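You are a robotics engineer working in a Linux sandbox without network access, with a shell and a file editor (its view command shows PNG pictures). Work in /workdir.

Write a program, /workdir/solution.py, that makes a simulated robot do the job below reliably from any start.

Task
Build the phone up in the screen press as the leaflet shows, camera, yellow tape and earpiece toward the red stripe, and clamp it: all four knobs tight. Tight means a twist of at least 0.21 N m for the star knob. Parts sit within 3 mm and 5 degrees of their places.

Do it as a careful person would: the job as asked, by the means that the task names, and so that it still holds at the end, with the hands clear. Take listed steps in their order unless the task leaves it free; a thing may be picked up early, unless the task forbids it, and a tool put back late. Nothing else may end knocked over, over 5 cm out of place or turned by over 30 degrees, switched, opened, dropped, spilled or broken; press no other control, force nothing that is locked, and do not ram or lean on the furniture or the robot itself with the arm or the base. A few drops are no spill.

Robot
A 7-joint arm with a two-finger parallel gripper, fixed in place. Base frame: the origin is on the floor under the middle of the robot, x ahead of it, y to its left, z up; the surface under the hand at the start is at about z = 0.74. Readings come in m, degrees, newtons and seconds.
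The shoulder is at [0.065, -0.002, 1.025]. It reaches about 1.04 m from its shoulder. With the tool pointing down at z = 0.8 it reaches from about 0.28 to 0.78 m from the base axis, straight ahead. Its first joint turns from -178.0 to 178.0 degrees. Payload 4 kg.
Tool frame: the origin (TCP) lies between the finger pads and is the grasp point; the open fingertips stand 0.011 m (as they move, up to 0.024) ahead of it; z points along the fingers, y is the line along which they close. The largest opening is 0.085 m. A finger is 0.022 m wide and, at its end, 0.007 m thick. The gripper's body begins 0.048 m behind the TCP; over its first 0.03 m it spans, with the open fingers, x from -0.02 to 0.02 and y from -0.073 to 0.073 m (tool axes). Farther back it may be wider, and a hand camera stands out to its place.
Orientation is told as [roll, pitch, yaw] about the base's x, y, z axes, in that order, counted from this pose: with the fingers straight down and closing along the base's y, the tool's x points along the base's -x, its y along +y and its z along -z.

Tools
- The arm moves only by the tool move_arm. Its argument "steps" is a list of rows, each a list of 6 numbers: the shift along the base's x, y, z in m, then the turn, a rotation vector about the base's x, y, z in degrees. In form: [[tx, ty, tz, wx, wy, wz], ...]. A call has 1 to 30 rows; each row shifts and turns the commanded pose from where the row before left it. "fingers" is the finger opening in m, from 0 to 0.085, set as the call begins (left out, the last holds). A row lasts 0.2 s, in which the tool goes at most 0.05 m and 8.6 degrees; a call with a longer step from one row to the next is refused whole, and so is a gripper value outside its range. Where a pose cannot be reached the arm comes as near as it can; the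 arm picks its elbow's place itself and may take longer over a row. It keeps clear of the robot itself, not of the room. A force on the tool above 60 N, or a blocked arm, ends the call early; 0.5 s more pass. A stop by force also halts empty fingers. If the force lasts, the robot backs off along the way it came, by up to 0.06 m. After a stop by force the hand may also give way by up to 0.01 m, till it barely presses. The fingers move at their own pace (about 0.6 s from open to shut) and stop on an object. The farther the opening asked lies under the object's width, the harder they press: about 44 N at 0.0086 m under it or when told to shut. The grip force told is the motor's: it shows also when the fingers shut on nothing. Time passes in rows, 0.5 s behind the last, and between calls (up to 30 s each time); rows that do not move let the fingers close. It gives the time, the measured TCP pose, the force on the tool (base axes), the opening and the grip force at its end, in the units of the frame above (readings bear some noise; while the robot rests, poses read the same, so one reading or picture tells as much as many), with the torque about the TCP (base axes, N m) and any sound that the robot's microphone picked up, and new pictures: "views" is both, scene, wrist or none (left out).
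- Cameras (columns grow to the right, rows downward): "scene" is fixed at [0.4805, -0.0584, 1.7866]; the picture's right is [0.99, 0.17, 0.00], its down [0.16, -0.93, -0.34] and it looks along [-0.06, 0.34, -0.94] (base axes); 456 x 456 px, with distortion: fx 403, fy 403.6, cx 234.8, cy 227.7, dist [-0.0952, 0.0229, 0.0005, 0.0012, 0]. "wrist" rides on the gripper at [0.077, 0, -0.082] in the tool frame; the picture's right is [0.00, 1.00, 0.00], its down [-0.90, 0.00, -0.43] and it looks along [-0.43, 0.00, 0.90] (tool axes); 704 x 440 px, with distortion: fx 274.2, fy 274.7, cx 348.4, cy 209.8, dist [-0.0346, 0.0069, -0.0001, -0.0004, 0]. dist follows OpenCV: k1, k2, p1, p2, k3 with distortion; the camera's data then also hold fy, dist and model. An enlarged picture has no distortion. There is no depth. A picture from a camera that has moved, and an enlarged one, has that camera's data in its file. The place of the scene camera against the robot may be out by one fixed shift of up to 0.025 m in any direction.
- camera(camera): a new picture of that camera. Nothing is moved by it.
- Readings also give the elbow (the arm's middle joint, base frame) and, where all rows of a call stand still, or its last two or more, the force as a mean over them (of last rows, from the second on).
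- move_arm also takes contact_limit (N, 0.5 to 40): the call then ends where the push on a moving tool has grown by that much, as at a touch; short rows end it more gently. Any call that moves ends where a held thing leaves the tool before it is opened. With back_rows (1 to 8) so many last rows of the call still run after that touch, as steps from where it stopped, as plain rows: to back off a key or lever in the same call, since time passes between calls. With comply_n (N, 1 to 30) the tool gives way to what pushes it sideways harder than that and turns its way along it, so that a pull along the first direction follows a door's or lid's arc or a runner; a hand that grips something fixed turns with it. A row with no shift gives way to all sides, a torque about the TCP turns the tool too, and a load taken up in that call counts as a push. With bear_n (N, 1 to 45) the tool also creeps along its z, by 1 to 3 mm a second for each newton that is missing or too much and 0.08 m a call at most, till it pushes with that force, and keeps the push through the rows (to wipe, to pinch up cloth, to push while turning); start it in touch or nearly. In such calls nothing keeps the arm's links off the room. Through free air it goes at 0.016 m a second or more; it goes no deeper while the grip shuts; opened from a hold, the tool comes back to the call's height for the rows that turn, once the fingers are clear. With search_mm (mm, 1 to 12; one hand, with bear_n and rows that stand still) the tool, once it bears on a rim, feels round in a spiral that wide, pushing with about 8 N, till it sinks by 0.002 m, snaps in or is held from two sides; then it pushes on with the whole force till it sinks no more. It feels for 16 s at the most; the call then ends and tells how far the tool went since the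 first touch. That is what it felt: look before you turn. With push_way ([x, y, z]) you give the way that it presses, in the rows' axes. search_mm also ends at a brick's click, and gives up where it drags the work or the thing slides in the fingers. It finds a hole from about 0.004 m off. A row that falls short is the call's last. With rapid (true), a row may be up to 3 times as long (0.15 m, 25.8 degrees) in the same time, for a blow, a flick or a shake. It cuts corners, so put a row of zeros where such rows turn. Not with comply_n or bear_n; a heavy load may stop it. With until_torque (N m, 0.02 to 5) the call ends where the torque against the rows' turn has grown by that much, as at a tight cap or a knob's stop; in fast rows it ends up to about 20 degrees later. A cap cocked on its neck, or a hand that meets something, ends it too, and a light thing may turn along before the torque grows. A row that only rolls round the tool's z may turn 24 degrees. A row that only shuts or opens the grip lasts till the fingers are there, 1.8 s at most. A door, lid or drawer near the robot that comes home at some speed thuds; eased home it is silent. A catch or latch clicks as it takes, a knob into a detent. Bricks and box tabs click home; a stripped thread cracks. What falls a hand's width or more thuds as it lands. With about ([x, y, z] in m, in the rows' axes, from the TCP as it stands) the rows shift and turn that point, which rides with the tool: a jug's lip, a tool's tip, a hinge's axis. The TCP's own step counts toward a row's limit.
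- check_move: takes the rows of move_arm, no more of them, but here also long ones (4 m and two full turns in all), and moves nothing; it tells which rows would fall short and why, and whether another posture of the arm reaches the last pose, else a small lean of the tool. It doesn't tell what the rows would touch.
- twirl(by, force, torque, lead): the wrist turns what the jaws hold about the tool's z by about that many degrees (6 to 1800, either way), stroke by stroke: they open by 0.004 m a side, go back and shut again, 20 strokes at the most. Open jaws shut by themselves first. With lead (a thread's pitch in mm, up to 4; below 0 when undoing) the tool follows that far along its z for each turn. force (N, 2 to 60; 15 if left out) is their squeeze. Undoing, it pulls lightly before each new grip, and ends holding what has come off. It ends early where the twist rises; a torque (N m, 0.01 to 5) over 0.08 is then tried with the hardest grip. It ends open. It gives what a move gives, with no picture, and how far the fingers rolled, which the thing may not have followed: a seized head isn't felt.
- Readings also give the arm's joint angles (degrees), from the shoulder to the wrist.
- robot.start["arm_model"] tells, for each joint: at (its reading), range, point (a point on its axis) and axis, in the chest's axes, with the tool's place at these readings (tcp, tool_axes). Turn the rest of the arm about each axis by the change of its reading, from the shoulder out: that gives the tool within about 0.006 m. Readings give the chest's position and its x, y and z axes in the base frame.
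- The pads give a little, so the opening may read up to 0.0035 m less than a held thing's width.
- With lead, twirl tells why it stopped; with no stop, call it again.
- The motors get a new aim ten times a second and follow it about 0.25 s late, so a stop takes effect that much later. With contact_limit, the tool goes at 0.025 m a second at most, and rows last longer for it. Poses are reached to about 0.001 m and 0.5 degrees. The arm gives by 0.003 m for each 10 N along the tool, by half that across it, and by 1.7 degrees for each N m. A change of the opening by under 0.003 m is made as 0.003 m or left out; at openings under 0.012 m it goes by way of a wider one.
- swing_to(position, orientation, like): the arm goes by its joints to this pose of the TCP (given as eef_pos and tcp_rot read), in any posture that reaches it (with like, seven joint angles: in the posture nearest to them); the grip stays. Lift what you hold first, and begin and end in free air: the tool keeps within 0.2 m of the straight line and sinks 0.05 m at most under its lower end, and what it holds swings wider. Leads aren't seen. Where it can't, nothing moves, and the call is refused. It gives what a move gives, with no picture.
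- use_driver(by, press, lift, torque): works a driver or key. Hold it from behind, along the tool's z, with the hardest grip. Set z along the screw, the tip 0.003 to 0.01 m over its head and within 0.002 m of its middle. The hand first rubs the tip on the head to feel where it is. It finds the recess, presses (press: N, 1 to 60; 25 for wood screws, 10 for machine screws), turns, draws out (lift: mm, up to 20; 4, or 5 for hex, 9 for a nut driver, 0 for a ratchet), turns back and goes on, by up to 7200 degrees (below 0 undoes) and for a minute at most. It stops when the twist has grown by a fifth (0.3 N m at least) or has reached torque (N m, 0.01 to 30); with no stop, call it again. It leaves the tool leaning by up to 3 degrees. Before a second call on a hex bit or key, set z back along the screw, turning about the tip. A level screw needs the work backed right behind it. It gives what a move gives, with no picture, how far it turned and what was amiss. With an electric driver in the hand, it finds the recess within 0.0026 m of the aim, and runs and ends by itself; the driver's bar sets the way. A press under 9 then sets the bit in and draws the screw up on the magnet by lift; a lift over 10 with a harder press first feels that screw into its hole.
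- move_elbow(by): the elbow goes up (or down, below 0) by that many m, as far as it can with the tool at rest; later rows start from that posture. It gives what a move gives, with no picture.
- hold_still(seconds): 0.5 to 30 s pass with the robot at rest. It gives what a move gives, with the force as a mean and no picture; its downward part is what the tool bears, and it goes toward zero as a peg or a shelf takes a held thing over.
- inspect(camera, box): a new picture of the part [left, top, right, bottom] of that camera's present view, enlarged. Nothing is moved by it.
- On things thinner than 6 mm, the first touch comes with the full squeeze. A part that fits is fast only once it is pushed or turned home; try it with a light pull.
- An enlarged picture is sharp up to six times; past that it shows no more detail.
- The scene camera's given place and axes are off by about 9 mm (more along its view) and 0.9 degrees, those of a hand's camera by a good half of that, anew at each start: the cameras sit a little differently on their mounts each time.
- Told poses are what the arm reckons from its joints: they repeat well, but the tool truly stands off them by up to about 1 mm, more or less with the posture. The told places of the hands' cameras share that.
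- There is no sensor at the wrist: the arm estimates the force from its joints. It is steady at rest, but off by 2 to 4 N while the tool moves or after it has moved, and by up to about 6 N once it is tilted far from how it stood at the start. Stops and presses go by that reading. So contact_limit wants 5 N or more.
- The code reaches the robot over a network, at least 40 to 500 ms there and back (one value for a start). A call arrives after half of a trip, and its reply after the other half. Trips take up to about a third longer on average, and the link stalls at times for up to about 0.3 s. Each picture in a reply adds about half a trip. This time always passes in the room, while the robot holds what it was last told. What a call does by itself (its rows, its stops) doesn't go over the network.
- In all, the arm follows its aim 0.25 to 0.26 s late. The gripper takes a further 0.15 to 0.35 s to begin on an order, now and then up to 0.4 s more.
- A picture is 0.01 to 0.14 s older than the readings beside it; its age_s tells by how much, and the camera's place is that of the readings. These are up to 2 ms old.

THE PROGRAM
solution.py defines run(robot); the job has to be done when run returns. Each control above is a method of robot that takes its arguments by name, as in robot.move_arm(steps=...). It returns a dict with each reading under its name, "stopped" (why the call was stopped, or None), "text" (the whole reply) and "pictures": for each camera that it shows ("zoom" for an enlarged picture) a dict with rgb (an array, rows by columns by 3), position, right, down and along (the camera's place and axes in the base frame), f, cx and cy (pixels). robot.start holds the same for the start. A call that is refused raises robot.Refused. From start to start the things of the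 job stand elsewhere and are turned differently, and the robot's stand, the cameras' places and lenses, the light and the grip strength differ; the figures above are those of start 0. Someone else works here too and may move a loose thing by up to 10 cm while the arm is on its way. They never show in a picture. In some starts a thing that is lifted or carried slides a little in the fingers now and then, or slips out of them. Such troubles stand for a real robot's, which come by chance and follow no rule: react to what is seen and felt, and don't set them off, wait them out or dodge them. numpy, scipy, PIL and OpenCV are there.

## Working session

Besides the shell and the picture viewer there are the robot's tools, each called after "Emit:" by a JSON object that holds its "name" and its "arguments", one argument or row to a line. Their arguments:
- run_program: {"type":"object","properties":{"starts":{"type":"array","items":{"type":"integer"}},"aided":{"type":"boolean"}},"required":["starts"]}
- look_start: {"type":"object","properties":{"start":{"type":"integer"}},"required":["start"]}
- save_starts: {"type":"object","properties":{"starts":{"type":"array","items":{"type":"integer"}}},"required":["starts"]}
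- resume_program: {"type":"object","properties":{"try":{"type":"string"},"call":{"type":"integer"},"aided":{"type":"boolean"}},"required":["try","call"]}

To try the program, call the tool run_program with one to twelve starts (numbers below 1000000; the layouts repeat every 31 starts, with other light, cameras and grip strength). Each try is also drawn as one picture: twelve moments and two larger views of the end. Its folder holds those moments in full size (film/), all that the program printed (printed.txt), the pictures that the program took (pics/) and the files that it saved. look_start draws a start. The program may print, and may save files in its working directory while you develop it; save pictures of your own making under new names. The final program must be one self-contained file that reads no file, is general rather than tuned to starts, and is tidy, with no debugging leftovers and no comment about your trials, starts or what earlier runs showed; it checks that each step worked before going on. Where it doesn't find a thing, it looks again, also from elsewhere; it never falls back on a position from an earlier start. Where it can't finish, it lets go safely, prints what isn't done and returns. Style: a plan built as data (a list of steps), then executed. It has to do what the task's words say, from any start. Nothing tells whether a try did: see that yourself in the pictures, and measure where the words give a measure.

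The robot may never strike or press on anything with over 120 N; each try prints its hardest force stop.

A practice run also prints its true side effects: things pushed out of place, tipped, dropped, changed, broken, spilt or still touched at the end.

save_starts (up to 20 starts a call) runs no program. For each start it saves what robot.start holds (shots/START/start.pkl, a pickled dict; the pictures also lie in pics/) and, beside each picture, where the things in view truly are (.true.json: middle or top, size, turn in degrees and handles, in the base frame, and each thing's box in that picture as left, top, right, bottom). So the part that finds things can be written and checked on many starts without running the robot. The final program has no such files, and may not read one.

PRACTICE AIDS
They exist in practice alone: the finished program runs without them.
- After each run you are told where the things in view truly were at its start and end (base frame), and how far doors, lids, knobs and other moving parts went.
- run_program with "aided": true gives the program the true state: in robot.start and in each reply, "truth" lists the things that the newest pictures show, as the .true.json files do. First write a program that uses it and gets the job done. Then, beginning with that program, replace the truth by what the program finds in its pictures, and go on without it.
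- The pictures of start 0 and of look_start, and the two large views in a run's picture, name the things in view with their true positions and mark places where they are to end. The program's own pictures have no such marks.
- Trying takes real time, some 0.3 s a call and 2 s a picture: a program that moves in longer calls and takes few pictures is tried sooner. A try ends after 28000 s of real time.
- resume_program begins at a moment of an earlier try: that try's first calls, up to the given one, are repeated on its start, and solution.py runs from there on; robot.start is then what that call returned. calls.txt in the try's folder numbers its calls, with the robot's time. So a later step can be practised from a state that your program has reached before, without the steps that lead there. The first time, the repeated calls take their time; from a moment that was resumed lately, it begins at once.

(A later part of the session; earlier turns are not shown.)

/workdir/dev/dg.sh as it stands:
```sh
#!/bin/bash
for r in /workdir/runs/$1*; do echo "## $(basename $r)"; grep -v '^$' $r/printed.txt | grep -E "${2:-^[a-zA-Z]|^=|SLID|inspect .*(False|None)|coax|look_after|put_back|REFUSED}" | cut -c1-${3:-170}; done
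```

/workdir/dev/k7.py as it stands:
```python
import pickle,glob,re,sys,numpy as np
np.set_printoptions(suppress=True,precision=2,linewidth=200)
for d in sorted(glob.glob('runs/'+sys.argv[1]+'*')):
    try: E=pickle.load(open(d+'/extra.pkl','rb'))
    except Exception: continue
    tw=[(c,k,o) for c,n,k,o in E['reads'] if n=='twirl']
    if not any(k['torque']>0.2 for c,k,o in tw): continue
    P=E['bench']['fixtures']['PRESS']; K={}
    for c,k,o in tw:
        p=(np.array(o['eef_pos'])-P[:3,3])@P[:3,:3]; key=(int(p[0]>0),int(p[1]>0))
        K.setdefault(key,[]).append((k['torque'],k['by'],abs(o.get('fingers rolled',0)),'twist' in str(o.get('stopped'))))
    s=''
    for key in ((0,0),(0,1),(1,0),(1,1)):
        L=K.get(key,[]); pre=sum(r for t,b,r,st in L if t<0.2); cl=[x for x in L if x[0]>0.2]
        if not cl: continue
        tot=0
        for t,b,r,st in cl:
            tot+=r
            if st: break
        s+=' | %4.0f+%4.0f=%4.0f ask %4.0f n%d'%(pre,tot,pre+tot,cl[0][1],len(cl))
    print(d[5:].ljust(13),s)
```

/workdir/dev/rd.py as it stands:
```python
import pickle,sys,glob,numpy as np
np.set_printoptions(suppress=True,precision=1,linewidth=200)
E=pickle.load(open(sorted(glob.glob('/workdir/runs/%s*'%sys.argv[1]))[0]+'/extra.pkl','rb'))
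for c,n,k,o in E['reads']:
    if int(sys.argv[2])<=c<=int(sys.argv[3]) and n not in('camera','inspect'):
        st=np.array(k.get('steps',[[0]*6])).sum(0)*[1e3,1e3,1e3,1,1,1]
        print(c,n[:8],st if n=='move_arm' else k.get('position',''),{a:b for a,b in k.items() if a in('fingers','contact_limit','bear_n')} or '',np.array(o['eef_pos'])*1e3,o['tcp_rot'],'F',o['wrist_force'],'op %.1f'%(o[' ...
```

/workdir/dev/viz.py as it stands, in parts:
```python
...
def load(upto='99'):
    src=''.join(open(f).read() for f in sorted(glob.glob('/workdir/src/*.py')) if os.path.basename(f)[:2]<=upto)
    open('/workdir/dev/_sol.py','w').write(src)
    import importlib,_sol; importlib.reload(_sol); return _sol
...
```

Emit:
{"name": "run_program", "arguments": {
  "starts": [994,995,996,1001,1003,1004]
}}

```text
start 994: the program ran to its end; ended at 2325 s after 1132 calls; force stops 0; side effects: none; picture: runs/053_start994/film.png
truly, at the start (base frame, m): gold phone housing middle [0.126, 0.516, 0.76], turned -41.0 degrees; blue logic board middle [0.035, 0.635, 0.758], turned -41.0 degrees; flat phone battery middle [0.107, 0.718, 0.758], turned -41.0 degrees; new phone screen middle [0.185, 0.584, 0.758], turned -41.0 degrees; orange pressure pad middle [0.244, 0.652, 0.76], turned -41.0 degrees; blue corner stop middle [0.511, 0.185, 0.759], turned -137.0 degrees; blue corner stop middle [0.554, 0.268, 0.759], turned 165.0 degrees; blue corner stop middle [0.61, 0.015, 0.751], turned 121.0 degrees; blue corner stop middle [0.497, 0.018, 0.751], turned 120.0 degrees; clamp bar middle [0.482, 0.331, 0.761], turned -45.0 degrees; clamp bar middle [0.522, 0.291, 0.761], turned -45.0 degrees; yellow spacer middle [0.333, 0.282, 0.745], turned -69.0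 degrees; yellow spacer middle [0.71, 0.291, 0.745], turned -123.0 degrees; yellow spacer middle [0.734, 0.101, 0.745], turned 125.0 degrees; yellow spacer middle [0.603, 0.215, 0.753], turned -135.0 degrees; star knob middle [0.192, 0.357, 0.75], turned -93.0 degrees
truly, at the end (base frame, m): gold phone housing middle [0.333, 0.431, 0.762], turned -45.0 degrees; new phone screen middle [0.333, 0.431, 0.767], turned -45.0 degrees; orange pressure pad middle [0.332, 0.431, 0.774], turned 135.0 degrees; blue corner stop middle [0.356, 0.368, 0.76], turned -135.0 degrees; blue corner stop middle [0.269, 0.455, 0.76], turned 135.0 degrees; blue corner stop middle [0.396, 0.408, 0.76], turned -45.0 degrees; blue corner stop middle [0.309, 0.495, 0.76], turned 45.0 degrees; clamp bar middle [0.355, 0.409, 0.783], turned -45.0 degrees; clamp bar middle [0.31, 0.453, 0.783], turned -45.0 degrees; yellow spacer middle [0.389, 0.443, 0.793], turned 22.0 degrees; yellow spacer middle [0.322, 0.376, 0.793], turned 94.0 degrees; yellow spacer middle [0.343, 0.487, 0.793], turned 58.0 degrees; star knob middle [0.322, 0.375, 0.808], turned 24.0 degrees; star knob middle [0.277, 0.421, 0.808], turned -65.0 degrees; star knob middle [0.388, 0.442, 0.808], turned 87.0 degrees; star knob middle [0.343, 0.487, 0.808], turned -4.0 degrees

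start 995: the program ran to its end; ended at 2681 s after 1190 calls; force stops 0; side effects: none; picture: runs/053_start995/film.png
truly, at the start (base frame, m): gold phone housing middle [0.209, 0.379, 0.76], turned -46.0 degrees; blue logic board middle [0.128, 0.505, 0.758], turned -46.0 degrees; flat phone battery middle [0.207, 0.582, 0.758], turned -46.0 degrees; new phone screen middle [0.274, 0.442, 0.758], turned -46.0 degrees; orange pressure pad middle [0.338, 0.505, 0.76], turned -46.0 degrees; blue corner stop middle [0.715, 0.24, 0.751], turned 62.0 degrees; blue corner stop middle [0.593, -0.049, 0.759], turned -21.0 degrees; blue corner stop middle [0.435, 0.149, 0.751], turned 91.0 degrees; blue corner stop middle [0.511, -0.015, 0.746], turned -14.0 degrees; clamp bar middle [0.624, 0.19, 0.761], turned -45.0 degrees; clamp bar middle [0.663, 0.15, 0.761], turned -45.0 degrees; yellow spacer middle [0.75, -0.118, 0.745], turned -87.0 degrees; yellow spacer middle [0.483, 0.137, 0.745], turned -112.0 degrees; yellow spacer middle [0.873, -0.051, 0.745], turned 27.0 degrees; yellow spacer middle [0.754, -0.047, 0.75], turned 14.0 degrees; star knob middle [0.346, 0.202, 0.75], turned -97.0 degrees
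truly, at the end (base frame, m): gold phone housing middle [0.474, 0.289, 0.762], turned -45.0 degrees; new phone screen middle [0.474, 0.289, 0.767], turned -45.0 degrees; orange pressure pad middle [0.474, 0.29, 0.774], turned -45.0 degrees; blue corner stop middle [0.537, 0.267, 0.76], turned -45.0 degrees; blue corner stop middle [0.497, 0.227, 0.76], turned -135.0 degrees; blue corner stop middle [0.41, 0.313, 0.76], turned 135.0 degrees; blue corner stop middle [0.451, 0.353, 0.76], turned 45.0 degrees; clamp bar middle [0.452, 0.313, 0.783], turned -45.0 degrees; clamp bar middle [0.497, 0.268, 0.783], turned 135.0 degrees; yellow spacer middle [0.464, 0.235, 0.793], turned 81.0 degrees; yellow spacer middle [0.485, 0.346, 0.793], turned -163.0 degrees; yellow spacer middle [0.53, 0.301, 0.793], turned 105.0 degrees; star knob middle [0.53, 0.301, 0.808], turned -152.0 degrees; star knob middle [0.484, 0.346, 0.808], turned 59.0 degrees; star knob middle [0.418, 0.279, 0.808], turned -157.0 degrees; star knob middle [0.463, 0.234, 0.808], turned -66.0 degrees

start 996: the program ran to its end; ended at 3100 s after 1470 calls; force stops 0; side effects: none; picture: runs/053_start996/film.png
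truly, at the start (base frame, m): gold phone housing middle [0.196, 0.417, 0.76], turned -54.0 degrees; blue logic board middle [0.133, 0.553, 0.758], turned -54.0 degrees; flat phone battery middle [0.221, 0.619, 0.758], turned -54.0 degrees; new phone screen middle [0.268, 0.471, 0.758], turned -54.0 degrees; orange pressure pad middle [0.341, 0.524, 0.76], turned -54.0 degrees; blue corner stop middle [0.353, 0.267, 0.75], turned 173.0 degrees; blue corner stop middle [0.587, 0.325, 0.751], turned -176.0 degrees; blue corner stop middle [0.394, 0.101, 0.746], turned -19.0 degrees; blue corner stop middle [0.762, -0.041, 0.746], turned 114.0 degrees; clamp bar middle [0.601, 0.234, 0.761], turned -47.0 degrees; clamp bar middle [0.639, 0.193, 0.761], turned -47.0 degrees; yellow spacer middle [0.848, 0.211, 0.745], turned 152.0 degrees; yellow spacer middle [0.5, 0.009, 0.745], turned -166.0 degrees; yellow spacer middle [0.716, -0.133, 0.745], turned -108.0 degrees; yellow spacer middle [0.704, 0.273, 0.749], turned -42.0 degrees; star knob middle [0.354, 0.219, 0.75], turned -50.0 degrees
truly, at the end (base frame, m): gold phone housing middle [0.439, 0.324, 0.762], turned -45.0 degrees; new phone screen middle [0.439, 0.325, 0.767], turned -45.0 degrees; orange pressure pad middle [0.439, 0.325, 0.774], turned 135.0 degrees; blue corner stop middle [0.502, 0.302, 0.76], turned -45.0 degrees; blue corner stop middle [0.375, 0.349, 0.76], turned 135.0 degrees; blue corner stop middle [0.462, 0.262, 0.76], turned -135.0 degrees; blue corner stop middle [0.416, 0.388, 0.76], turned 45.0 degrees; clamp bar middle [0.416, 0.349, 0.783], turned 135.0 degrees; clamp bar middle [0.462, 0.302, 0.783], turned -45.0 degrees; yellow spacer middle [0.428, 0.27, 0.793], turned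 3.0 degrees; yellow spacer middle [0.495, 0.336, 0.793], turned -116.0 degrees; yellow spacer middle [0.449, 0.38, 0.793], turned -124.0 degrees; star knob middle [0.428, 0.269, 0.808], turned -5.0 degrees; star knob middle [0.494, 0.336, 0.808], turned -131.0 degrees; star knob middle [0.383, 0.315, 0.808], turned 145.0 degrees; star knob middle [0.449, 0.381, 0.808], turned -177.0 degrees

start 1001: the program ran to its end; ended at 726 s after 388 calls; force stops 0; side effects: sp stop2 on the floor; picture: runs/053_start1001/film.png
truly, at the start (base frame, m): gold phone housing middle [0.241, 0.506, 0.76], turned -48.0 degrees; blue logic board middle [0.166, 0.635, 0.758], turned -48.0 degrees; flat phone battery middle [0.248, 0.709, 0.758], turned -48.0 degrees; new phone screen middle [0.308, 0.566, 0.758], turned -48.0 degrees; orange pressure pad middle [0.375, 0.626, 0.76], turned -48.0 degrees; blue corner stop middle [0.594, 0.354, 0.751], turned 91.0 degrees; blue corner stop middle [0.661, 0.423, 0.751], turned -13.0 degrees; blue corner stop middle [0.871, 0.193, 0.746], turned -84.0 degrees; blue corner stop middle [0.658, 0.147, 0.759], turned 24.0 degrees; clamp bar middle [0.624, 0.331, 0.761], turned -45.0 degrees; clamp bar middle [0.663, 0.291, 0.761], turned -45.0 degrees; yellow spacer middle [0.776, 0.084, 0.745], turned -154.0 degrees; yellow spacer middle [0.356, 0.365, 0.745], turned -111.0 degrees; yellow spacer middle [0.732, 0.199, 0.753], turned 16.0 degrees; yellow spacer middle [0.56, 0.505, 0.745], turned -86.0 degrees; star knob middle [0.557, 0.257, 0.758], turned 127.0 degrees
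truly, at the end (base frame, m): gold phone housing middle [0.241, 0.506, 0.76], turned -48.0 degrees; blue logic board middle [0.166, 0.635, 0.758], turned -48.0 degrees; flat phone battery middle [0.248, 0.709, 0.758], turned -48.0 degrees; new phone screen middle [0.308, 0.566, 0.758], turned -48.0 degrees; orange pressure pad middle [0.375, 0.626, 0.76], turned -48.0 degrees; blue corner stop middle [0.411, 0.455, 0.76], turned 135.0 degrees; blue corner stop middle [0.537, 0.408, 0.76], turned -45.0 degrees; blue corner stop middle [0.178, 0.2, 0.011], turned -154.0 degrees; blue corner stop middle [0.45, 0.495, 0.76], turned 44.0 degrees; clamp bar middle [0.624, 0.331, 0.761], turned -45.0 degrees; clamp bar middle [0.663, 0.291, 0.761], turned -45.0 degrees; yellow spacer middle [0.776, 0.084, 0.745], turned -154.0 degrees; yellow spacer middle [0.358, 0.368, 0.745], turned -112.0 degrees; yellow spacer middle [0.732, 0.199, 0.753], turned 16.0 degrees; yellow spacer middle [0.56, 0.505, 0.745], turned -86.0 degrees; star knob middle [0.557, 0.257, 0.758], turned 127.0 degrees

start 1003: the program ran to its end; ended at 2489 s after 1226 calls; force stops 0; side effects: none; picture: runs/053_start1003/film.png
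truly, at the start (base frame, m): gold phone housing middle [0.245, 0.451, 0.76], turned -48.0 degrees; blue logic board middle [0.169, 0.58, 0.758], turned -48.0 degrees; flat phone battery middle [0.251, 0.654, 0.758], turned -48.0 degrees; new phone screen middle [0.312, 0.511, 0.758], turned -48.0 degrees; orange pressure pad middle [0.379, 0.571, 0.76], turned -48.0 degrees; blue corner stop middle [0.888, 0.038, 0.751], turned 170.0 degrees; blue corner stop middle [0.456, 0.24, 0.751], turned -13.0 degrees; blue corner stop middle [0.588, 0.14, 0.754], turned 171.0 degrees; blue corner stop middle [0.709, -0.09, 0.749], turned -67.0 degrees; clamp bar middle [0.659, 0.225, 0.761], turned -45.0 degrees; clamp bar middle [0.699, 0.185, 0.761], turned -45.0 degrees; yellow spacer middle [0.621, 0.378, 0.745], turned 3.0 degrees; yellow spacer middle [0.826, 0.126, 0.753], turned -29.0 degrees; yellow spacer middle [0.602, 0.239, 0.747], turned 170.0 degrees; yellow spacer middle [0.748, 0.16, 0.753], turned 146.0 degrees; star knob middle [0.656, 0.092, 0.758], turned 102.0 degrees
truly, at the end (base frame, m): gold phone housing middle [0.509, 0.325, 0.762], turned -45.0 degrees; new phone screen middle [0.509, 0.325, 0.767], turned -45.0 degrees; orange pressure pad middle [0.509, 0.325, 0.774], turned 135.0 degrees; blue corner stop middle [0.446, 0.348, 0.76], turned 135.0 degrees; blue corner stop middle [0.573, 0.302, 0.76], turned -45.0 degrees; blue corner stop middle [0.486, 0.388, 0.76], turned 44.0 degrees; blue corner stop middle [0.533, 0.262, 0.76], turned -135.0 degrees; clamp bar middle [0.487, 0.347, 0.783], turned -45.0 degrees; clamp bar middle [0.532, 0.303, 0.783], turned 135.0 degrees; yellow spacer middle [0.499, 0.27, 0.793], turned 125.0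 degrees; yellow spacer middle [0.566, 0.336, 0.793], turned -55.0 degrees; yellow spacer middle [0.52, 0.381, 0.793], turned 82.0 degrees; star knob middle [0.52, 0.381, 0.808], turned 25.0 degrees; star knob middle [0.499, 0.269, 0.808], turned 172.0 degrees; star knob middle [0.565, 0.336, 0.808], turned 142.0 degrees; star knob middle [0.453, 0.315, 0.808], turned -31.0 degrees

start 1004: the program ran to its end; ended at 2513 s after 1185 calls; force stops 0; side effects: none; picture: runs/053_start1004/film.png
truly, at the start (base frame, m): gold phone housing middle [0.125, 0.431, 0.76], turned -42.0 degrees; blue logic board middle [0.036, 0.551, 0.758], turned -42.0 degrees; flat phone battery middle [0.109, 0.633, 0.758], turned -42.0 degrees; new phone screen middle [0.185, 0.498, 0.758], turned -42.0 degrees; orange pressure pad middle [0.245, 0.565, 0.76], turned -42.0 degrees; blue corner stop middle [0.264, 0.226, 0.751], turned 26.0 degrees; blue corner stop middle [0.664, 0.015, 0.751], turned -44.0 degrees; blue corner stop middle [0.482, 0.129, 0.759], turned -136.0 degrees; blue corner stop middle [0.329, 0.111, 0.748], turned 46.0 degrees; clamp bar middle [0.482, 0.26, 0.761], turned -45.0 degrees; clamp bar middle [0.522, 0.221, 0.761], turned -45.0 degrees; yellow spacer middle [0.641, 0.08, 0.753], turned -149.0 degrees; yellow spacer middle [0.596, 0.325, 0.745], turned 88.0 degrees; yellow spacer middle [0.705, 0.069, 0.745], turned 59.0 degrees; yellow spacer middle [0.518, 0.119, 0.753], turned 52.0 degrees; star knob middle [0.598, 0.044, 0.758], turned -166.0 degrees
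truly, at the end (base frame, m): gold phone housing middle [0.332, 0.36, 0.762], turned -45.0 degrees; new phone screen middle [0.333, 0.361, 0.767], turned -45.0 degrees; orange pressure pad middle [0.332, 0.36, 0.774], turned 135.0 degrees; blue corner stop middle [0.396, 0.337, 0.76], turned -46.0 degrees; blue corner stop middle [0.269, 0.384, 0.76], turned 135.0 degrees; blue corner stop middle [0.355, 0.297, 0.761], turned -135.0 degrees; blue corner stop middle [0.309, 0.424, 0.76], turned 45.0 degrees; clamp bar middle [0.354, 0.338, 0.783], turned 135.0 degrees; clamp bar middle [0.31, 0.382, 0.783], turned 135.0 degrees; yellow spacer middle [0.322, 0.305, 0.793], turned 72.0 degrees; yellow spacer middle [0.342, 0.416, 0.793], turned -104.0 degrees; yellow spacer middle [0.388, 0.372, 0.793], turned -116.0 degrees; star knob middle [0.277, 0.35, 0.808], turned -91.0 degrees; star knob middle [0.343, 0.416, 0.808], turned -35.0 degrees; star knob middle [0.388, 0.371, 0.808], turned -124.0 degrees; star knob middle [0.322, 0.305, 0.808], turned 51.0 degrees
```

```bash
cd /workdir; cat > dev/last.sh <<'E'
#!/bin/bash
cd /workdir; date; N=$(ls runs | tail -1 | cut -c1-3); dev/dg.sh $N '^[a-zA-Z]{2}[^n]|^t |^done: clamp$|not done|inspect .*(False|None)|coax|dislodge|put_back|left the tool|Error' 200 | cut -c1-170 | head -120; python3 dev/k7.py $N
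E
chmod +x dev/last.sh; dev/last.sh
```

```text
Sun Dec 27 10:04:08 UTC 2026
## 053_start1001
corner stops: the part is not where it was; trying again
   #218 swing_to {} -> the held thing left the tool; the commanded pose is now the measured one [ 354.6  340.3 1040.9] F [1.3, -0.2, -0.9] M [-0.03, 0.02, -0.02] op 11.7 
corner stops: the part slipped out of the fingers; trying again
stopped: the part is nowhere in sight
not done: corner stops, housing, logic board, battery, screen, pressure pad, clamp bars, spacers, star knobs, clamp
t 726.1 real 369.84761667251587 cpu 74.446123457
## 053_start1003
done: clamp
t 2488.5 real 1192.967467546463 cpu 102.26860225
## 053_start1004
done: clamp
t 2512.8 real 1275.944983959198 cpu 92.409641409
## 053_start994
done: clamp
t 2325.0 real 1134.3595385551453 cpu 95.365529616
## 053_start995
done: clamp
t 2680.4 real 1240.8768725395203 cpu 93.198952154
## 053_start996
done: clamp
t 3099.6 real 1397.6929728984833 cpu 116.709543754
053_start1003  |  922+ 891=1813 ask  804 n3 |  922+ 876=1798 ask  804 n3 |  922+ 885=1807 ask  804 n3 |  920+ 893=1813 ask  806 n3
053_start1004  |  922+ 875=1797 ask  804 n4 |  910+ 848=1758 ask  816 n4 |  922+ 910=1832 ask  804 n4 |  920+ 892=1812 ask  806 n4
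053_start994   |  922+ 891=1813 ask  804 n3 |  922+ 891=1813 ask  804 n3 |  920+ 893=1813 ask  806 n3 |  910+ 903=1813 ask  816 n3
053_start995   |  922+ 875=1797 ask  804 n3 |  920+ 893=1813 ask  806 n3 |  922+ 885=1807 ask  804 n3 |  922+ 875=1797 ask  804 n3
053_start996   |  922+ 891=1813 ask  804 n3 |  920+ 887=1807 ask  806 n3 |  922+ 885=1807 ask  804 n3 |  920+ 902=1822 ask  806 n3
```

```bash
cd /workdir; grep -v '^$' runs/053_start1001/printed.txt | cut -c1-200 | sed -n '30,70p'; python3 dev/rd.py 053_start1001 196 222
```

```text
 let_go #130 [-65.5 -32.4   0.4] yaw -0.2 tilt 0.1 F [ 0.7 -1.5  4.6]
 sight #135 p38 0.82 [ 0.37 -0.13 -0.08] [-0. -0.  0.]
 sight #141 p40 0.97 [ 0.35 -0.59  0.07] [ 0.  0. -0.]
 measure #142 p41 0.79 high 0.0 [-0.31  0.23 -0.09] [ 0.1  0.8 -0.3]
 inspect #142 p41 True
 examine_small #149 p44 STOP True [661.2 152.4 758.6] yaw -157.1 tilt 0.0
 choose #149 p44 w21+12 0>0 seat
corner stops: the part is not where it was; trying again
 examine_small #169 p50 STOP True [876.9 189.5 750.1] yaw 96.0 tilt 42.7
 choose #169 p50 w21+6 29>14 down [446.4 281.2 750.6] yaw 152.2 tilt 26.7
 regard #180 p52 0.53 [-0.28  0.11  0.    0.01 -0.09 -0.1 ]
 pick #182 p52 op 20.7 grip 31
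 regard #187 p53 0.62 [-0.16  0.08  0.03  0.01  0.07  0.17]
 let_go #189 [  87.8 -125.    -8.3] yaw -162.7 tilt 26.9 F [0.3 0.1 1.1]
 examine_small #201 p56 STOP True [446.1 279.8 749.9] yaw 146.2 tilt 35.4
 choose #201 p56 w21+12 45>10 seat
 regard #214 p58 0.77 [ 0.03  0.42  0.03  0.17 -0.02 -0.17]
 pick #216 p58 op 21.1 grip 32
   #218 swing_to {} -> the held thing left the tool; the commanded pose is now the measured one [ 354.6  340.3 1040.9] F [1.3, -0.2, -0.9] M [-0.03, 0.02, -0.02] op 11.7  
 let_go #218 [ -21.4 -152.9  253.1] yaw 4.6 tilt 10.6 F [ 1.3 -0.2 -0.9]
 look_after #226 p59 
corner stops: the part slipped out of the fingers; trying again
 examine_small #229 p60 STOP False [661.2 152.4 758.6] yaw -157.1 tilt 0.0
 examine_small #236 p63 STOP True [721.7 114.6 755.1] yaw -148.4 tilt 90.0
 choose #236 p63 w21+12 45>42 down [440.4 273.5 753.9] yaw 53.9 tilt 16.1
 regard #249 p65 0.63 [-0.41  0.46 -0.4  -0.02  0.01  0.03]
 pick #251 p65 op 21.1 grip 31
 regard #256 p66 SLID 0.79 [ 1.45  0.14  1.81  0.86 -0.96  0.6 ]
 let_go #258 [  88.7 -135.    -5.2] yaw 99.1 tilt 15.8 F [ 2.2  2.1 -0.3]
 examine_small #271 p69 STOP True [433.9 276.1 749.9] yaw 37.3 tilt 35.4
 choose #271 p69 w21+12 30>5 seat
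 regard #283 p71 0.74 [-0.29  0.29 -0.17  0.07  0.   -0.12]
 pick #285 p71 op 20.7 grip 32
 regard #290 p72 0.76 [-0.24 -0.1   0.02  0.    0.   -0.02]
 sight #291 p73 0.90 [ 0.13 -0.01 -0.03] [ 0. -0.  0.]
 settle #292 p73 0.28
 regard #293 p74 0.77 [ 0.08 -0.   -0.    0.    0.06 -0.08]
 sight #294 p75 0.97 [ 0.11  0.14 -0.  ] [ 0. -0.  0.]
 lower #300 p75 short 0.7 lag [-0.06  0.52  2.74] F [ 0.4 -1.   4.2]
 regard #302 p76 0.72 [ 0.06 -0.01 -0.   -0.    0.01 -0.02]
 let_go #302 [-65.8  32.8   0.6] yaw -89.8 tilt 0.1 F [ 0.5 -1.   4.2]
196 hold_sti   [434.2 280.3 827.1] [-0.2, -0.2, 136.4] F [2.3, -0.9, -1.0] op 85.0 [ 37  36   1 100  -1  44 -79] 
199 swing_to [0.4433314201276376, 0.2766609028460721, 0.8266932244709161]  [443.2 276.5 826.5] [0.1, 0.0, -83.6] F [0.7, 0.2, -0.9] op 85.0 [35 37  0 99  1 44 60] 
200 hold_sti   [443.1 276.6 826.4] [0.1, 0.0, -83.6] F [0.7, 0.3, -1.0] op 85.0 [35 37  0 99  1 44 60] 
202 move_arm [0. 0. 0. 0. 0. 0.] {'fingers': 0.033} [443.1 276.6 826.4] [0.1, 0.0, -83.6] F [0.7, 0.3, -1.0] op 32.8 [35 37  0 99  1 44 60] 
203 move_arm [0. 0. 0. 0. 0. 0.]  [443.1 276.6 826.4] [0.1, 0.0, -83.6] F [0.7, 0.3, -0.9] op 32.8 [35 37  0 99  1 44 60] 
204 swing_to [0.4431, 0.2766, 0.8864]  [442.5 276.8 887. ] [0.2, 0.0, -83.6] F [0.8, 0.1, -1.4] op 32.8 [35 31 -1 95  1 53 60] 
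205 swing_to [0.40307580225649964, 0.30322386903939047, 0.8522403467900094]  [402.8 303.2 852.5] [0.3, 45.4, 146.3] F [2.7, -0.5, -1.9] op 32.8 [  70   43    2  104   52   59 -141] 
206 swing_to [0.40307580225649964, 0.30322386903939047, 0.7922403467900094]  [403.  303.1 791.3] [-0.2, 45.8, 145.9] F [2.9, 0.5, -1.7] op 32.8 [  70   50    1  105   57   55 -150] 
207 hold_sti   [403.1 303.4 792. ] [-0.3, 45.6, 145.9] F [3.0, 0.9, -1.3] op 32.8 [  70   50    1  105   57   55 -150] 
209 move_arm [ 14.4 -10.2 -17.5   0.    0.    0.1] {'contact_limit': 10} [417.4 292.5 775. ] [-0.3, 45.7, 145.9] F [0.8, 1.4, -0.7] op 32.8 [  69   52    3  106   59   52 -152] 
210 move_arm [ 5.9 -4.  -7.   0.   0.  -0. ] {'contact_limit': 8} [423.4 288.6 767.4] [-0.3, 45.7, 145.9] F [1.9, 2.0, -1.3] op 32.8 [  69   53    4  106   60   50 -152] 
211 move_arm [0. 0. 0. 0. 0. 0.] {'fingers': 0.012} [423.3 288.7 767.4] [-0.3, 45.7, 145.9] F [2.0, 2.0, -1.3] op 21.1 [  69   53    4  106   60   50 -152] 
212 move_arm [0. 0. 0. 0. 0. 0.]  [423.3 288.7 767.4] [-0.3, 45.7, 145.9] F [1.9, 1.9, -1.3] op 21.1 [  69   53    4  106   60   50 -152] 
213 hold_sti   [423.3 288.7 767.4] [-0.3, 45.7, 145.9] F [2.0, 2.0, -1.4] op 21.1 [  69   53    4  106   60   50 -152] 
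215 move_arm [ 0.  0. 12.  0.  0.  0.] {'contact_limit': 20} [423.2 288.5 780.1] [-0.3, 45.6, 145.9] F [3.1, 0.5, -2.7] op 21.1 [  68   51    3  106   60   51 -151] 
216 move_arm [ 0.  0. 18.  0.  0.  0.]  [423.4 288.7 798. ] [-0.3, 45.6, 145.9] F [2.3, 0.4, -3.0] op 21.1 [  68   49    3  106   58   53 -149] 
217 swing_to [0.4121438918881405, 0.2797943115814441, 1.041065046219238]  [ 412.6  279.8 1041.2] [-0.1, 0.3, -52.0] F [1.0, 0.2, -1.0] op 20.7 [36 20 -3 83  1 77 89] 
218 swing_to [0.3379834146881963, 0.3538561773165632, 1.041065046219238]  [ 354.6  340.3 1040.9] [0.1, -0.3, -41.0] F [1.3, -0.2, -0.9] op 11.7 [48 20 -2 83  1 77 89] the held thing left the tool; the commanded pose i
219 move_arm [0. 0. 0. 0. 0. 0.] {'fingers': 0.027000000000000003} [ 354.9  340.2 1041.1] [0.2, -0.2, -41.2] F [1.2, -0.6, -1.7] op 26.9 [48 20 -2 83  1 77 89] 
220 move_arm [0. 0. 0. 0. 0. 0.]  [ 354.9  340.2 1041.1] [0.2, -0.2, -41.2] F [1.1, -0.4, -1.6] op 26.9 [48 20 -2 83  1 77 89] 
221 move_arm [ 0.  0. 50.  0.  0.  0.]  [ 354.5  339.6 1090.8] [0.2, -0.2, -41.1] F [1.7, -0.5, -2.2] op 26.9 [47 19 -2 75  1 86 89] 
222 swing_to [0.35096144213416197, 0.3655574815062197, 0.8797122639619837]  [350.9 365.  879.8] [0.2, -0.1, -71.0] F [1.6, 0.1, 0.1] op 26.9 [52 31  2 97 -1 52 58] 
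```

```bash
cd /workdir; cat src/50_arm.py src/75_choose.py
```

```text
# ---------------------------------------------------------------- the arm

class Chain:
    """The arm's kinematics, from the model that the robot gives."""

    def __init__(self, start):
        model = start['arm_model']
        chest = pose(Rotation.from_matrix(np.transpose(start['chest axes'])).as_matrix(), start['chest position'])
        self.at, self.range = np.array(model['at']), np.array(model['range'])
        self.points = apply(chest, model['point'])
        self.axes = unit(np.array(model['axis']) @ chest[:3, :3].T)
        self.tool = chest @ pose(Rotation.from_matrix(np.transpose(model['tool_axes'])).as_matrix(), model['tcp'])
        self.shoulder = np.r_[self.points[0, :2], self.points[1, 2]]
        joints = [self.points[1], self.points[3], self.points[5], self.tool[:3, 3]]
        self.upper, self.fore, self.hand = np.linalg.norm(np.diff(joints, axis=0), axis=1)

    def forward(self, joints):
        T = np.eye(4)
        for point, axis, change in zip(self.points, self.axes, joints - self.at):
            R = turn(axis, change)
            T = T @ pose(R, point - R @ point)
        return T @ self.tool

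    @staticmethod
    def way(a, b, step):
        """The joint angles between two postures."""
        return np.linspace(a, b, int(np.abs(b - a).max() / step) + 3)[1:-1]

    def posture(self, T, spare=0):
        """Joint angles for a tool pose with the elbow up, or None. `spare` keeps farther from the arm's limits."""
        wrist = T[:3, 3] - self.hand * T[:3, 2] - self.shoulder
        span, out = np.linalg.norm(wrist), np.hypot(*wrist[:2])
        if span > self.upper + self.fore - (3 + 4 * spare) * MM or out < 0.165 + 5 * MM * spare:
            return None
        elbow = np.arccos((span ** 2 - self.upper ** 2 - self.fore ** 2) / (2 * self.upper * self.fore))
        lift = np.arctan2(out, wrist[2]) - np.arctan2(self.fore * np.sin(elbow), self.upper + self.fore * np.cos(elbow))
        base, lift, elbow = heading(wrist), np.degrees(lift), np.degrees(elbow)
        R = (turn(Z, base) @ turn(Y, lift + elbow)).T @ T[:3, :3] @ turn(Z, 180)
        bend = angle(R[:, 2], Z)
        joints = np.array([base, lift, 0, elbow, -heading(R[:, 2]), bend, -heading([-R[2, 0], R[2, 1]])])
        margin = np.array([3, 3, 3, 3, 38, 2, 5]) + 2.5 * spare
        inside = (joints > self.range[:, 0] + margin) & (joints < self.range[:, 1] - margin)
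        return joints if inside.all() and bend > 12 + 2 * spare else None


def tool_pose(reading):
    return pose(Rotation.from_euler('xyz', reading['tcp_rot'], degrees=True).as_matrix() @ DOWN, reading['eef_pos'])


def rows_between(A, B, step=0.04, spin=8.0):
    d = difference(B, A)
    row = np.r_[d[:3], np.degrees(d[3:])]
    n = int(max(1, np.ceil(np.linalg.norm(row[:3]) / step), np.ceil(np.linalg.norm(row[3:]) / spin)))
    return [(row / n).tolist()] * n


REST = [0.0] * 6


class Arm:
    """Moves and pictures. `T` is the tool's measured pose and `aim` the commanded one."""

    def __init__(self, robot):
        self.robot, self.chain = robot, Chain(robot.start)
        self.offset, self.mount, self.pairs = np.zeros(6), np.eye(4), []
        self.note(robot.start)
        self.aim = self.T
        self.lens = View(robot.start['pictures']['wrist'])
        self.camera, self.gains = inv(self.T) @ self.lens.told, white_balance(self.lens.rgb)

    def note(self, reading, still=False):
        self.reading, self.still = reading, still
        self.T = nudged(tool_pose(reading), self.offset)
        self.joints = np.array(reading['joint angles'])
        self.opening = reading['opening']
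        self.force = np.array(reading['wrist_force'])
        if 'left the tool' in str(reading.get('stopped')):
            self.aim = self.T
            raise Slip('the part slipped out of the fingers')
        return reading

    def rows(self, rows, **options):
        """Run rows; tells whether they ran to their end."""
        for first in range(0, len(rows), 30):
            some = rows[first:first + 30]
            self.note(self.robot.move_arm(steps=some, **options))
            for row in some:
                self.aim = nudged(self.aim, np.r_[row[:3], np.radians(row[3:])])
            shift, spin = apart(self.aim, self.T)
            if self.reading['stopped'] or 'bear_n' in options or shift > 8 * MM or spin > 3:
                self.aim = self.T
                return False
        return True

    def line(self, T, step=0.04, **options):
        return self.rows(rows_between(self.aim, T, step) + [REST], **options)

    def shift(self, by, step=0.04, **options):
        return self.line(shifted(self.aim, by), step, **options)

    def fingers(self, opening):
        self.rows([REST] * 2, fingers=float(np.clip(opening, 0, 0.085)))
        for _ in range(4):
            before = self.opening
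            self.rows([REST])
            if abs(self.opening - before) < 0.15 * MM:
                break

    def swing(self, T, joints):
        """Go to a pose by the joints, or else by rows along the same way; tells whether it got there."""
        asked = nudged(T, -self.offset)
        orientation = Rotation.from_matrix(asked[:3, :3] @ DOWN).as_euler('xyz', degrees=True)
        try:
            self.note(self.robot.swing_to(position=asked[:3, 3].tolist(), orientation=orientation.tolist(),
                                          like=joints.tolist()))
        except self.robot.Refused:
            way = [self.aim] + [self.chain.forward(q) for q in self.chain.way(self.joints, joints, 6)] + [T]
            return self.rows(sum(map(rows_between, way, way[1:]), []) + [REST])
        arrived = not self.reading['stopped'] and apart(T, self.T)[0] < 8 * MM
        self.aim = T if arrived else self.T
        return arrived

    def misses(self, T):
        """How far, as seen from above, the fingertips stand off their place at a tool pose."""
        tips = np.array([[-0.02, 0, 0.02], [0.02, 0, 0.02]])
        return max(map(gap, apply(T, tips), apply(self.T, tips)))

    def settle(self, T, within):
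        """Come close to a pose. The joints stick, so each try comes in anew by the same short run."""
        sideways = unit(np.cross(Z, T[:3, 3] - self.chain.shoulder))
        aim = T
        for count in range(10):
            away = nudged(aim, np.r_[3 * MM * (sideways + Z), -T[:3, 2] * np.radians(1.2)])
            if not self.rows(rows_between(self.aim, away) + [REST] + rows_between(away, aim) + [REST] * 4):
                return
            self.still, off = True, difference(T, self.T)
            if self.misses(T) < within * (1 + count / 10) and abs(off[2]) < 0.7 * MM:
                return
            aim = nudged(aim, 0.7 * off * [1, 1, 1, 0, 0, 1])

    def view(self, picture):
        """A picture from the hand. Its camera's place also tells where the tool stands."""
        view = View(picture, self.mount, self.gains)
        self.pairs.append((tool_pose(self.reading), view.told))
        self.T = view.told @ inv(self.camera)
        view.hand = [(solid, self.T) for solid in hand_solids(self.opening)]
        return view

    def reconcile(self):
        """Find the fixed offset between the tool's readings and the places told for its camera."""
        def errors(d):
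            gaps = [difference(nudged(T, d[:6]) @ nudged(self.camera, d[6:]), told) for T, told in self.pairs]
            return np.r_[np.ravel(np.array(gaps) * [1, 1, 1, 0.17, 0.17, 0.17]) / (0.15 * MM),
                         d[:3] / (np.array([1, 1, 0.1]) * MM), d[3:6] / np.radians(0.1)]

        d = least_squares(errors, np.zeros(12), x_scale=MM).x
        self.aim, self.T = (nudged(T, d[:6] - self.offset) for T in (self.aim, self.T))
        self.offset, self.camera = d[:6], nudged(self.camera, d[6:])

    def rest(self):
        """Wait till the arm has crept to its aim."""
        if not self.still:
            self.note(self.robot.hold_still(seconds=0.6), True)

    def picture(self):
        self.rest()
        return self.view(self.robot.camera(camera='wrist')['pictures']['wrist'])

    def zoom(self, points, border=0.006):
        """An enlarged picture from the hand that shows the points."""
        self.rest()
        self.lens.T = self.T @ self.camera @ self.mount
        pixels = self.lens.project(points)
        extra = border * self.lens.scale(np.mean(points, 0))
        low, high = pixels.min(0) - extra, pixels.max(0) + extra
        size = self.lens.size
        half = size / 2 * np.clip(((high - low) / size).max(), 1 / 6, 0.99)
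        middle = np.clip((low + high) / 2, half, size - half)
        box = np.round(np.r_[middle - half, middle + half]).astype(int).tolist()
        return self.view(self.robot.inspect(camera='wrist', box=box)['pictures']['zoom'])

    def looking(self, target, distance, R):
        """The tool pose, turned as R, that has the target at this distance in the picture's middle."""
        camera = self.camera @ self.mount
        return pose(R, target - R @ (distance * camera[:3, 2] + camera[:3, 3]))


# ---------------------------------------------------------------- choosing a grip

APPROACH, STEEPEST = 0.035, 53
WIDE_PLAY, NARROW_PLAY, CLOSE_PLAY = 12 * MM, 6 * MM, 4 * MM


@dataclass
class Move:
    """How a part is picked up, and where it goes: by way of a `gate` to its seat, or down again to be gripped anew."""
    grip: np.ndarray
    width: float
    play: float
    goal: np.ndarray
    gate: np.ndarray = None

    @property
    def final(self):
        return self.gate is not None


def shallow(shape, grip, width):
    """Whether a grip catches so little of a flat part that the fingertips have to bear on what is beside it."""
    return shape in FLAT_PARTS and shape.points[:, 2].max() - apply(grip, fingertip(width) * Z)[2] < 4.5 * MM


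def headroom(T, openings, obstacles):
    """How far a tool pose must be raised for the hand to be clear of the obstacles."""
    points = apply(T, np.vstack([hand_skin(opening) for opening in openings]))
    return next((by for by in np.arange(0, 20, 0.5) * MM if clearance(points + by * Z, obstacles, MM) > 0.7 * MM), np.inf)


class Chooser:
    """Chooses the move that takes a measured part nearest to its seat."""

    def __init__(self, chain, bench, thing, step):
        self.chain, self.bench, self.thing, self.step = chain, bench, thing, step
        self.firm, self.movable = bench.firm(thing), bench.movable(thing)
        self.spots = bench.bare_spots(thing)

    def reached(self, T, way):
        return all(self.chain.posture(shifted(T, share * way), 1) is not None for share in (0, 1))

    @staticmethod
    def swept(T, width, play, way):
        opened = apply(T, hand_skin(width + play))
        return np.vstack([apply(T, hand_skin(width))] + [opened + share * way for share in (0, 0.25, 0.5, 1)])

    def picking(self, grip, width):
        """What it costs to pick the part up by a grip, and how far to open; None if it cannot be done."""
        T = self.thing.T @ grip
        way, options = -APPROACH * T[:3, 2], []
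        failed = sum(4 for other in self.bench.failed_grips if np.less(apart(T, other), (0.012, 20)).all())
        if self.reached(T, way):
            for cost, play in enumerate([CLOSE_PLAY] if shallow(self.thing.shape, grip, width) else [WIDE_PLAY, NARROW_PLAY]):
                points = self.swept(T, width, play, way)
                if clearance(points, self.firm, 2 * MM) > 0.9 * MM:
                    crowded = 2 - clearance(points, self.movable, 2 * MM) / MM
                    options.append((cost / 2 + failed + crowded, play))
                    if crowded < 0.01:
                        break
        return min(options, default=None)

    def gate(self, goal, grip):
        """Where the part waits on its way to a seat, or None. The phone's parts stay low and pass between the studs."""
        shape, press = self.thing.shape, self.bench.press
        if shape not in PHONE_PARTS:
            return shifted(goal, (self.step.entry + 18) * MM * Z)
        near = np.sign(apply(inv(press), self.thing.middle)[0]) * (0.05 + shape.points[:, 0].max())
        for gate in (pose(goal[:3, :3], apply(press, [x, 0, 0.033])) for x in (near, -near)):
            joints = self.chain.posture(gate @ grip, 1)
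            if joints is not None and np.abs(joints - self.chain.posture(goal @ grip)).max() < 60:
                return gate

    def seating(self, grip, width):
        """A seat for the part, turned so that the hand can set it in by this grip, and its gate; or None."""
        goals = [place @ flat(0, 0, 0, yaw) for place in self.bench.vacant(self.step) for yaw in self.step.yaws]
        goals = [goal for goal in goals if self.reached(goal @ grip, 0.05 * Z)]
        for goal in sorted(goals, key=lambda goal: np.abs(self.chain.posture(goal @ grip)[4:7:2]).sum()):
            T, gate = goal @ grip, self.gate(goal, grip)
            if self.thing.shape in FLAT_PARTS:
                free = headroom(T, (width, width + NARROW_PLAY), self.firm) < min(self.step.entry + 9, 15) * MM
            else:
                free = clearance(self.swept(T, width, NARROW_PLAY, 0.03 * Z), self.firm + self.movable, 2 * MM) > 1.2 * MM
            if free and gate is not None:
                return goal, gate

    def resting(self, grip, width, up, height):
        """A pose over a bare spot, with this direction up, that the hand can let the part go in, or None.

        The part lies crosswise to the arm there, since the hand leans best to its sides.
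        """
        shape, R = self.thing.shape, aligning(up, Z)
        across = heading(R @ (Z if abs(up[2]) < 0.93 else grip[:3, 2]))
        for spot, side in product(self.spots, (90, -90, 65, -65)):
            turned = turn(Z, heading(spot - self.bench.shoulder) + side - across) @ R
            goal = pose(turned, np.r_[(spot - turned @ shape.middle)[:2], spot[2] + height])
            way = -APPROACH * (goal @ grip)[:3, 2]
            if self.reached(goal @ grip, way) and clearance(
                    self.swept(goal @ grip, width, NARROW_PLAY, way), self.firm + self.movable, 2 * MM) > 0.9 * MM:
                return goal, None

    def candidates(self, grips):
        """Rows of a cost, a grip's index, the part's direction that is to be up and its height when let go."""
        shape, T = self.thing.shape, self.thing.T
        floor = min(self.bench.ground(self.thing.middle + 0.015 * way) for way in (X, -X, Y, -Y))
        usable = np.flatnonzero((grips.leans(T[2, :3]) < STEEPEST)
                                & (grips.lowest(T[2, :3], NARROW_PLAY) > floor - T[2, 3] + 0.9 * MM))
        grips = grips[usable]
        base = grips.weakness + (grips.leans(T[2, :3]) / 30) ** 2
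        final = grips.leans(Z) < self.step.lean
        if shape is KNOB:
            final &= np.linalg.norm(grips.poses[:, :2, 3], axis=1) < 0.5 * MM
        rows = [np.c_[base + (grips.leans(Z) / 15) ** 2, usable, np.zeros((len(usable), 4))][final]]
        now = rest_of(shape, T)[1] if shape in RESTS else 0
        for up, count, tumble, margin in set_downs(shape) if shape in RESTS else ():
            touching = -(shape.points @ up).min()
            height = np.maximum(touching, 1.5 * MM - grips.lowest(up, NARROW_PLAY))
            fall = (height - touching) / MM
            risk = (tumble / 25) ** 2 + fall / 3 + np.maximum(12 + 2 * fall - margin, 0)
            idle = (count >= now > 0) * (1 + len(self.bench.set_downs))
            cost = base + (grips.leans(up) / 30) ** 2 + risk + 8 * (1 + count + idle)
            for axis, before in self.bench.set_downs:
                cost = cost + 4 * (np.abs(grips.poses[:, :3, 1] @ axis) > 0.9) * (angle(up, before) < 15)
            good = (grips.leans(up) < STEEPEST) & (fall < 6)
            rows.append(np.c_[cost, usable, np.tile(up, (len(usable), 1)), height][good])
        rows = np.vstack(rows)
        return rows[rows[:, 0].argsort()]

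    def choose(self):
        """The best move, or None if the part cannot be gripped where it lies."""
        grips, picks, misses = grips_of(self.thing.shape), {}, Counter()
        least, best = np.inf, None
        for cost, k, *up, height in self.candidates(grips):
            k, final = int(k), not any(up)
            if cost >= least or (best and len(picks) > 2500):
                break
            if k not in picks:
                picks[k] = self.picking(grips.poses[k], grips.widths[k])
            if picks[k] and cost + picks[k][0] < least and misses[k] < 6:
                grip, width = grips.poses[k], grips.widths[k]
                end = self.seating(grip, width) if final else self.resting(grip, width, np.array(up), height)
                misses[k] += not end
                if end:
                    least, best = cost + picks[k][0], Move(grip, width, picks[k][1], *end)
        return best
```

```bash
cd /workdir; cat > dev/k8.py <<'E'
import pickle,glob,re,sys,numpy as np
np.set_printoptions(suppress=True,precision=2,linewidth=200)
H=[]
for d in sorted(sum((glob.glob('runs/%s*'%a) for a in sys.argv[1:]),[])):
    try: E=pickle.load(open(d+'/extra.pkl','rb')); t=open(d+'/printed.txt').read()
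    except Exception: continue
    R={c:(n,k,o) for c,n,k,o in E['reads']}
    ev=[(m.group(1),int(m.group(2))) for m in re.finditer(r'^ (pick|let_go) #(\d+)',t,re.M)]
    out=[]
    for (a,c0),(b,c1) in zip(ev,ev[1:]):
        if a=='pick' and b=='let_go':
            z=max(R[c][2]['eef_pos'][2] for c in range(c0,c1+1) if c in R)-0.74; H.append(z)
            if z>0.15: out.append('#%d:%.0f'%(c0,z*1e3))
    print(d[5:],' '.join(out))
print(len(H),np.histogram(H,[0,.06,.08,.1,.12,.15,.2,.25,.5]))
E
python3 dev/k8.py 046 051 052 053; sed -n 1,60p dev/off.py
```

```text
import sys,time; sys.path.insert(0,'/workdir/dev')
from viz import *
S=load('89'); np.set_printoptions(suppress=True,precision=1,linewidth=170)
nm=lambda sh:[n for n in dir(S) if getattr(S,n) is sh][0]
def get(r): return run_of(sorted(glob.glob('/workdir/runs/%s*'%r))[0])
class Rob:
    def __init__(s,start): s.start=start
def worker(L,E,k):
    w=S.Worker(Rob(E['start'])); b=bench_of(S,L[k]['bench']); b.shoulder=w.bench.shoulder; b.spots=E['bench']['spots']; w.bench=b
    a=w.arm; a.mount,a.offset,a.camera=E['mount'],E['offset'],E['camera']
    return w
def at_call(w,E,c):
    o=[r for r in E['reads'] if r[0]<=c][-1][3]; w.arm.note(dict(o,stopped=None)); w.arm.aim=w.arm.T
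def show(T): return '%s yaw %.1f tilt %.1f'%(np.round(T[:3,3]*1000,1),S.heading(T[:3,0]),S.angle(T[:3,2],S.Z))
def step_of(sh): return [s for s in S.PLAN if getattr(s,'shape',None) is sh][0]Traceback (most recent call last):
  File "/workdir/dev/k8.py", line 12, in <module>
    z=max(R[c][2]['eef_pos'][2] for c in range(c0,c1+1) if c in R)-0.74; H.append(z)
      ~~~^^^^^^^^^^^^^^^^^^^^^^^^^^^^^^^^^^^^^^^^^^^^^^^^^^^^^^^^^
  File "/workdir/dev/k8.py", line 12, in <genexpr>
    z=max(R[c][2]['eef_pos'][2] for c in range(c0,c1+1) if c in R)-0.74; H.append(z)
          ~~~~~~~^^^^^^^^^^^
KeyError: 'eef_pos'
```

```bash
cd /workdir; sed -i "s/if c in R)/if c in R and 'eef_pos' in R[c][2])/" dev/k8.py; python3 dev/k8.py 046 051 052 053
```

```text
046_start103 
046_start32 #538:159
046_start38 #66:172 #473:175
046_start43 #240:165
046_start70 
046_start99 #943:175
051_start131 #163:302 #1181:172
051_start134 
051_start163 
051_start202 #205:176 #976:163
051_start236 #793:172
051_start32 
052_start131 #815:160 #1012:171
052_start155 #115:158
052_start163 
052_start223 #235:216 #1009:174
052_start235 #291:171 #1182:162
052_start5 #147:158 #1085:170
053_start1001 #216:301
053_start1003 #112:165
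053_start1004 #116:166 #983:174
053_start994 
053_start995 #979:174
053_start996 #359:162
520 (array([  0,   4, 164, 163, 164,  22,   1,   2]), array([0.  , 0.06, 0.08, 0.1 , 0.12, 0.15, 0.2 , 0.25, 0.5 ]))
```

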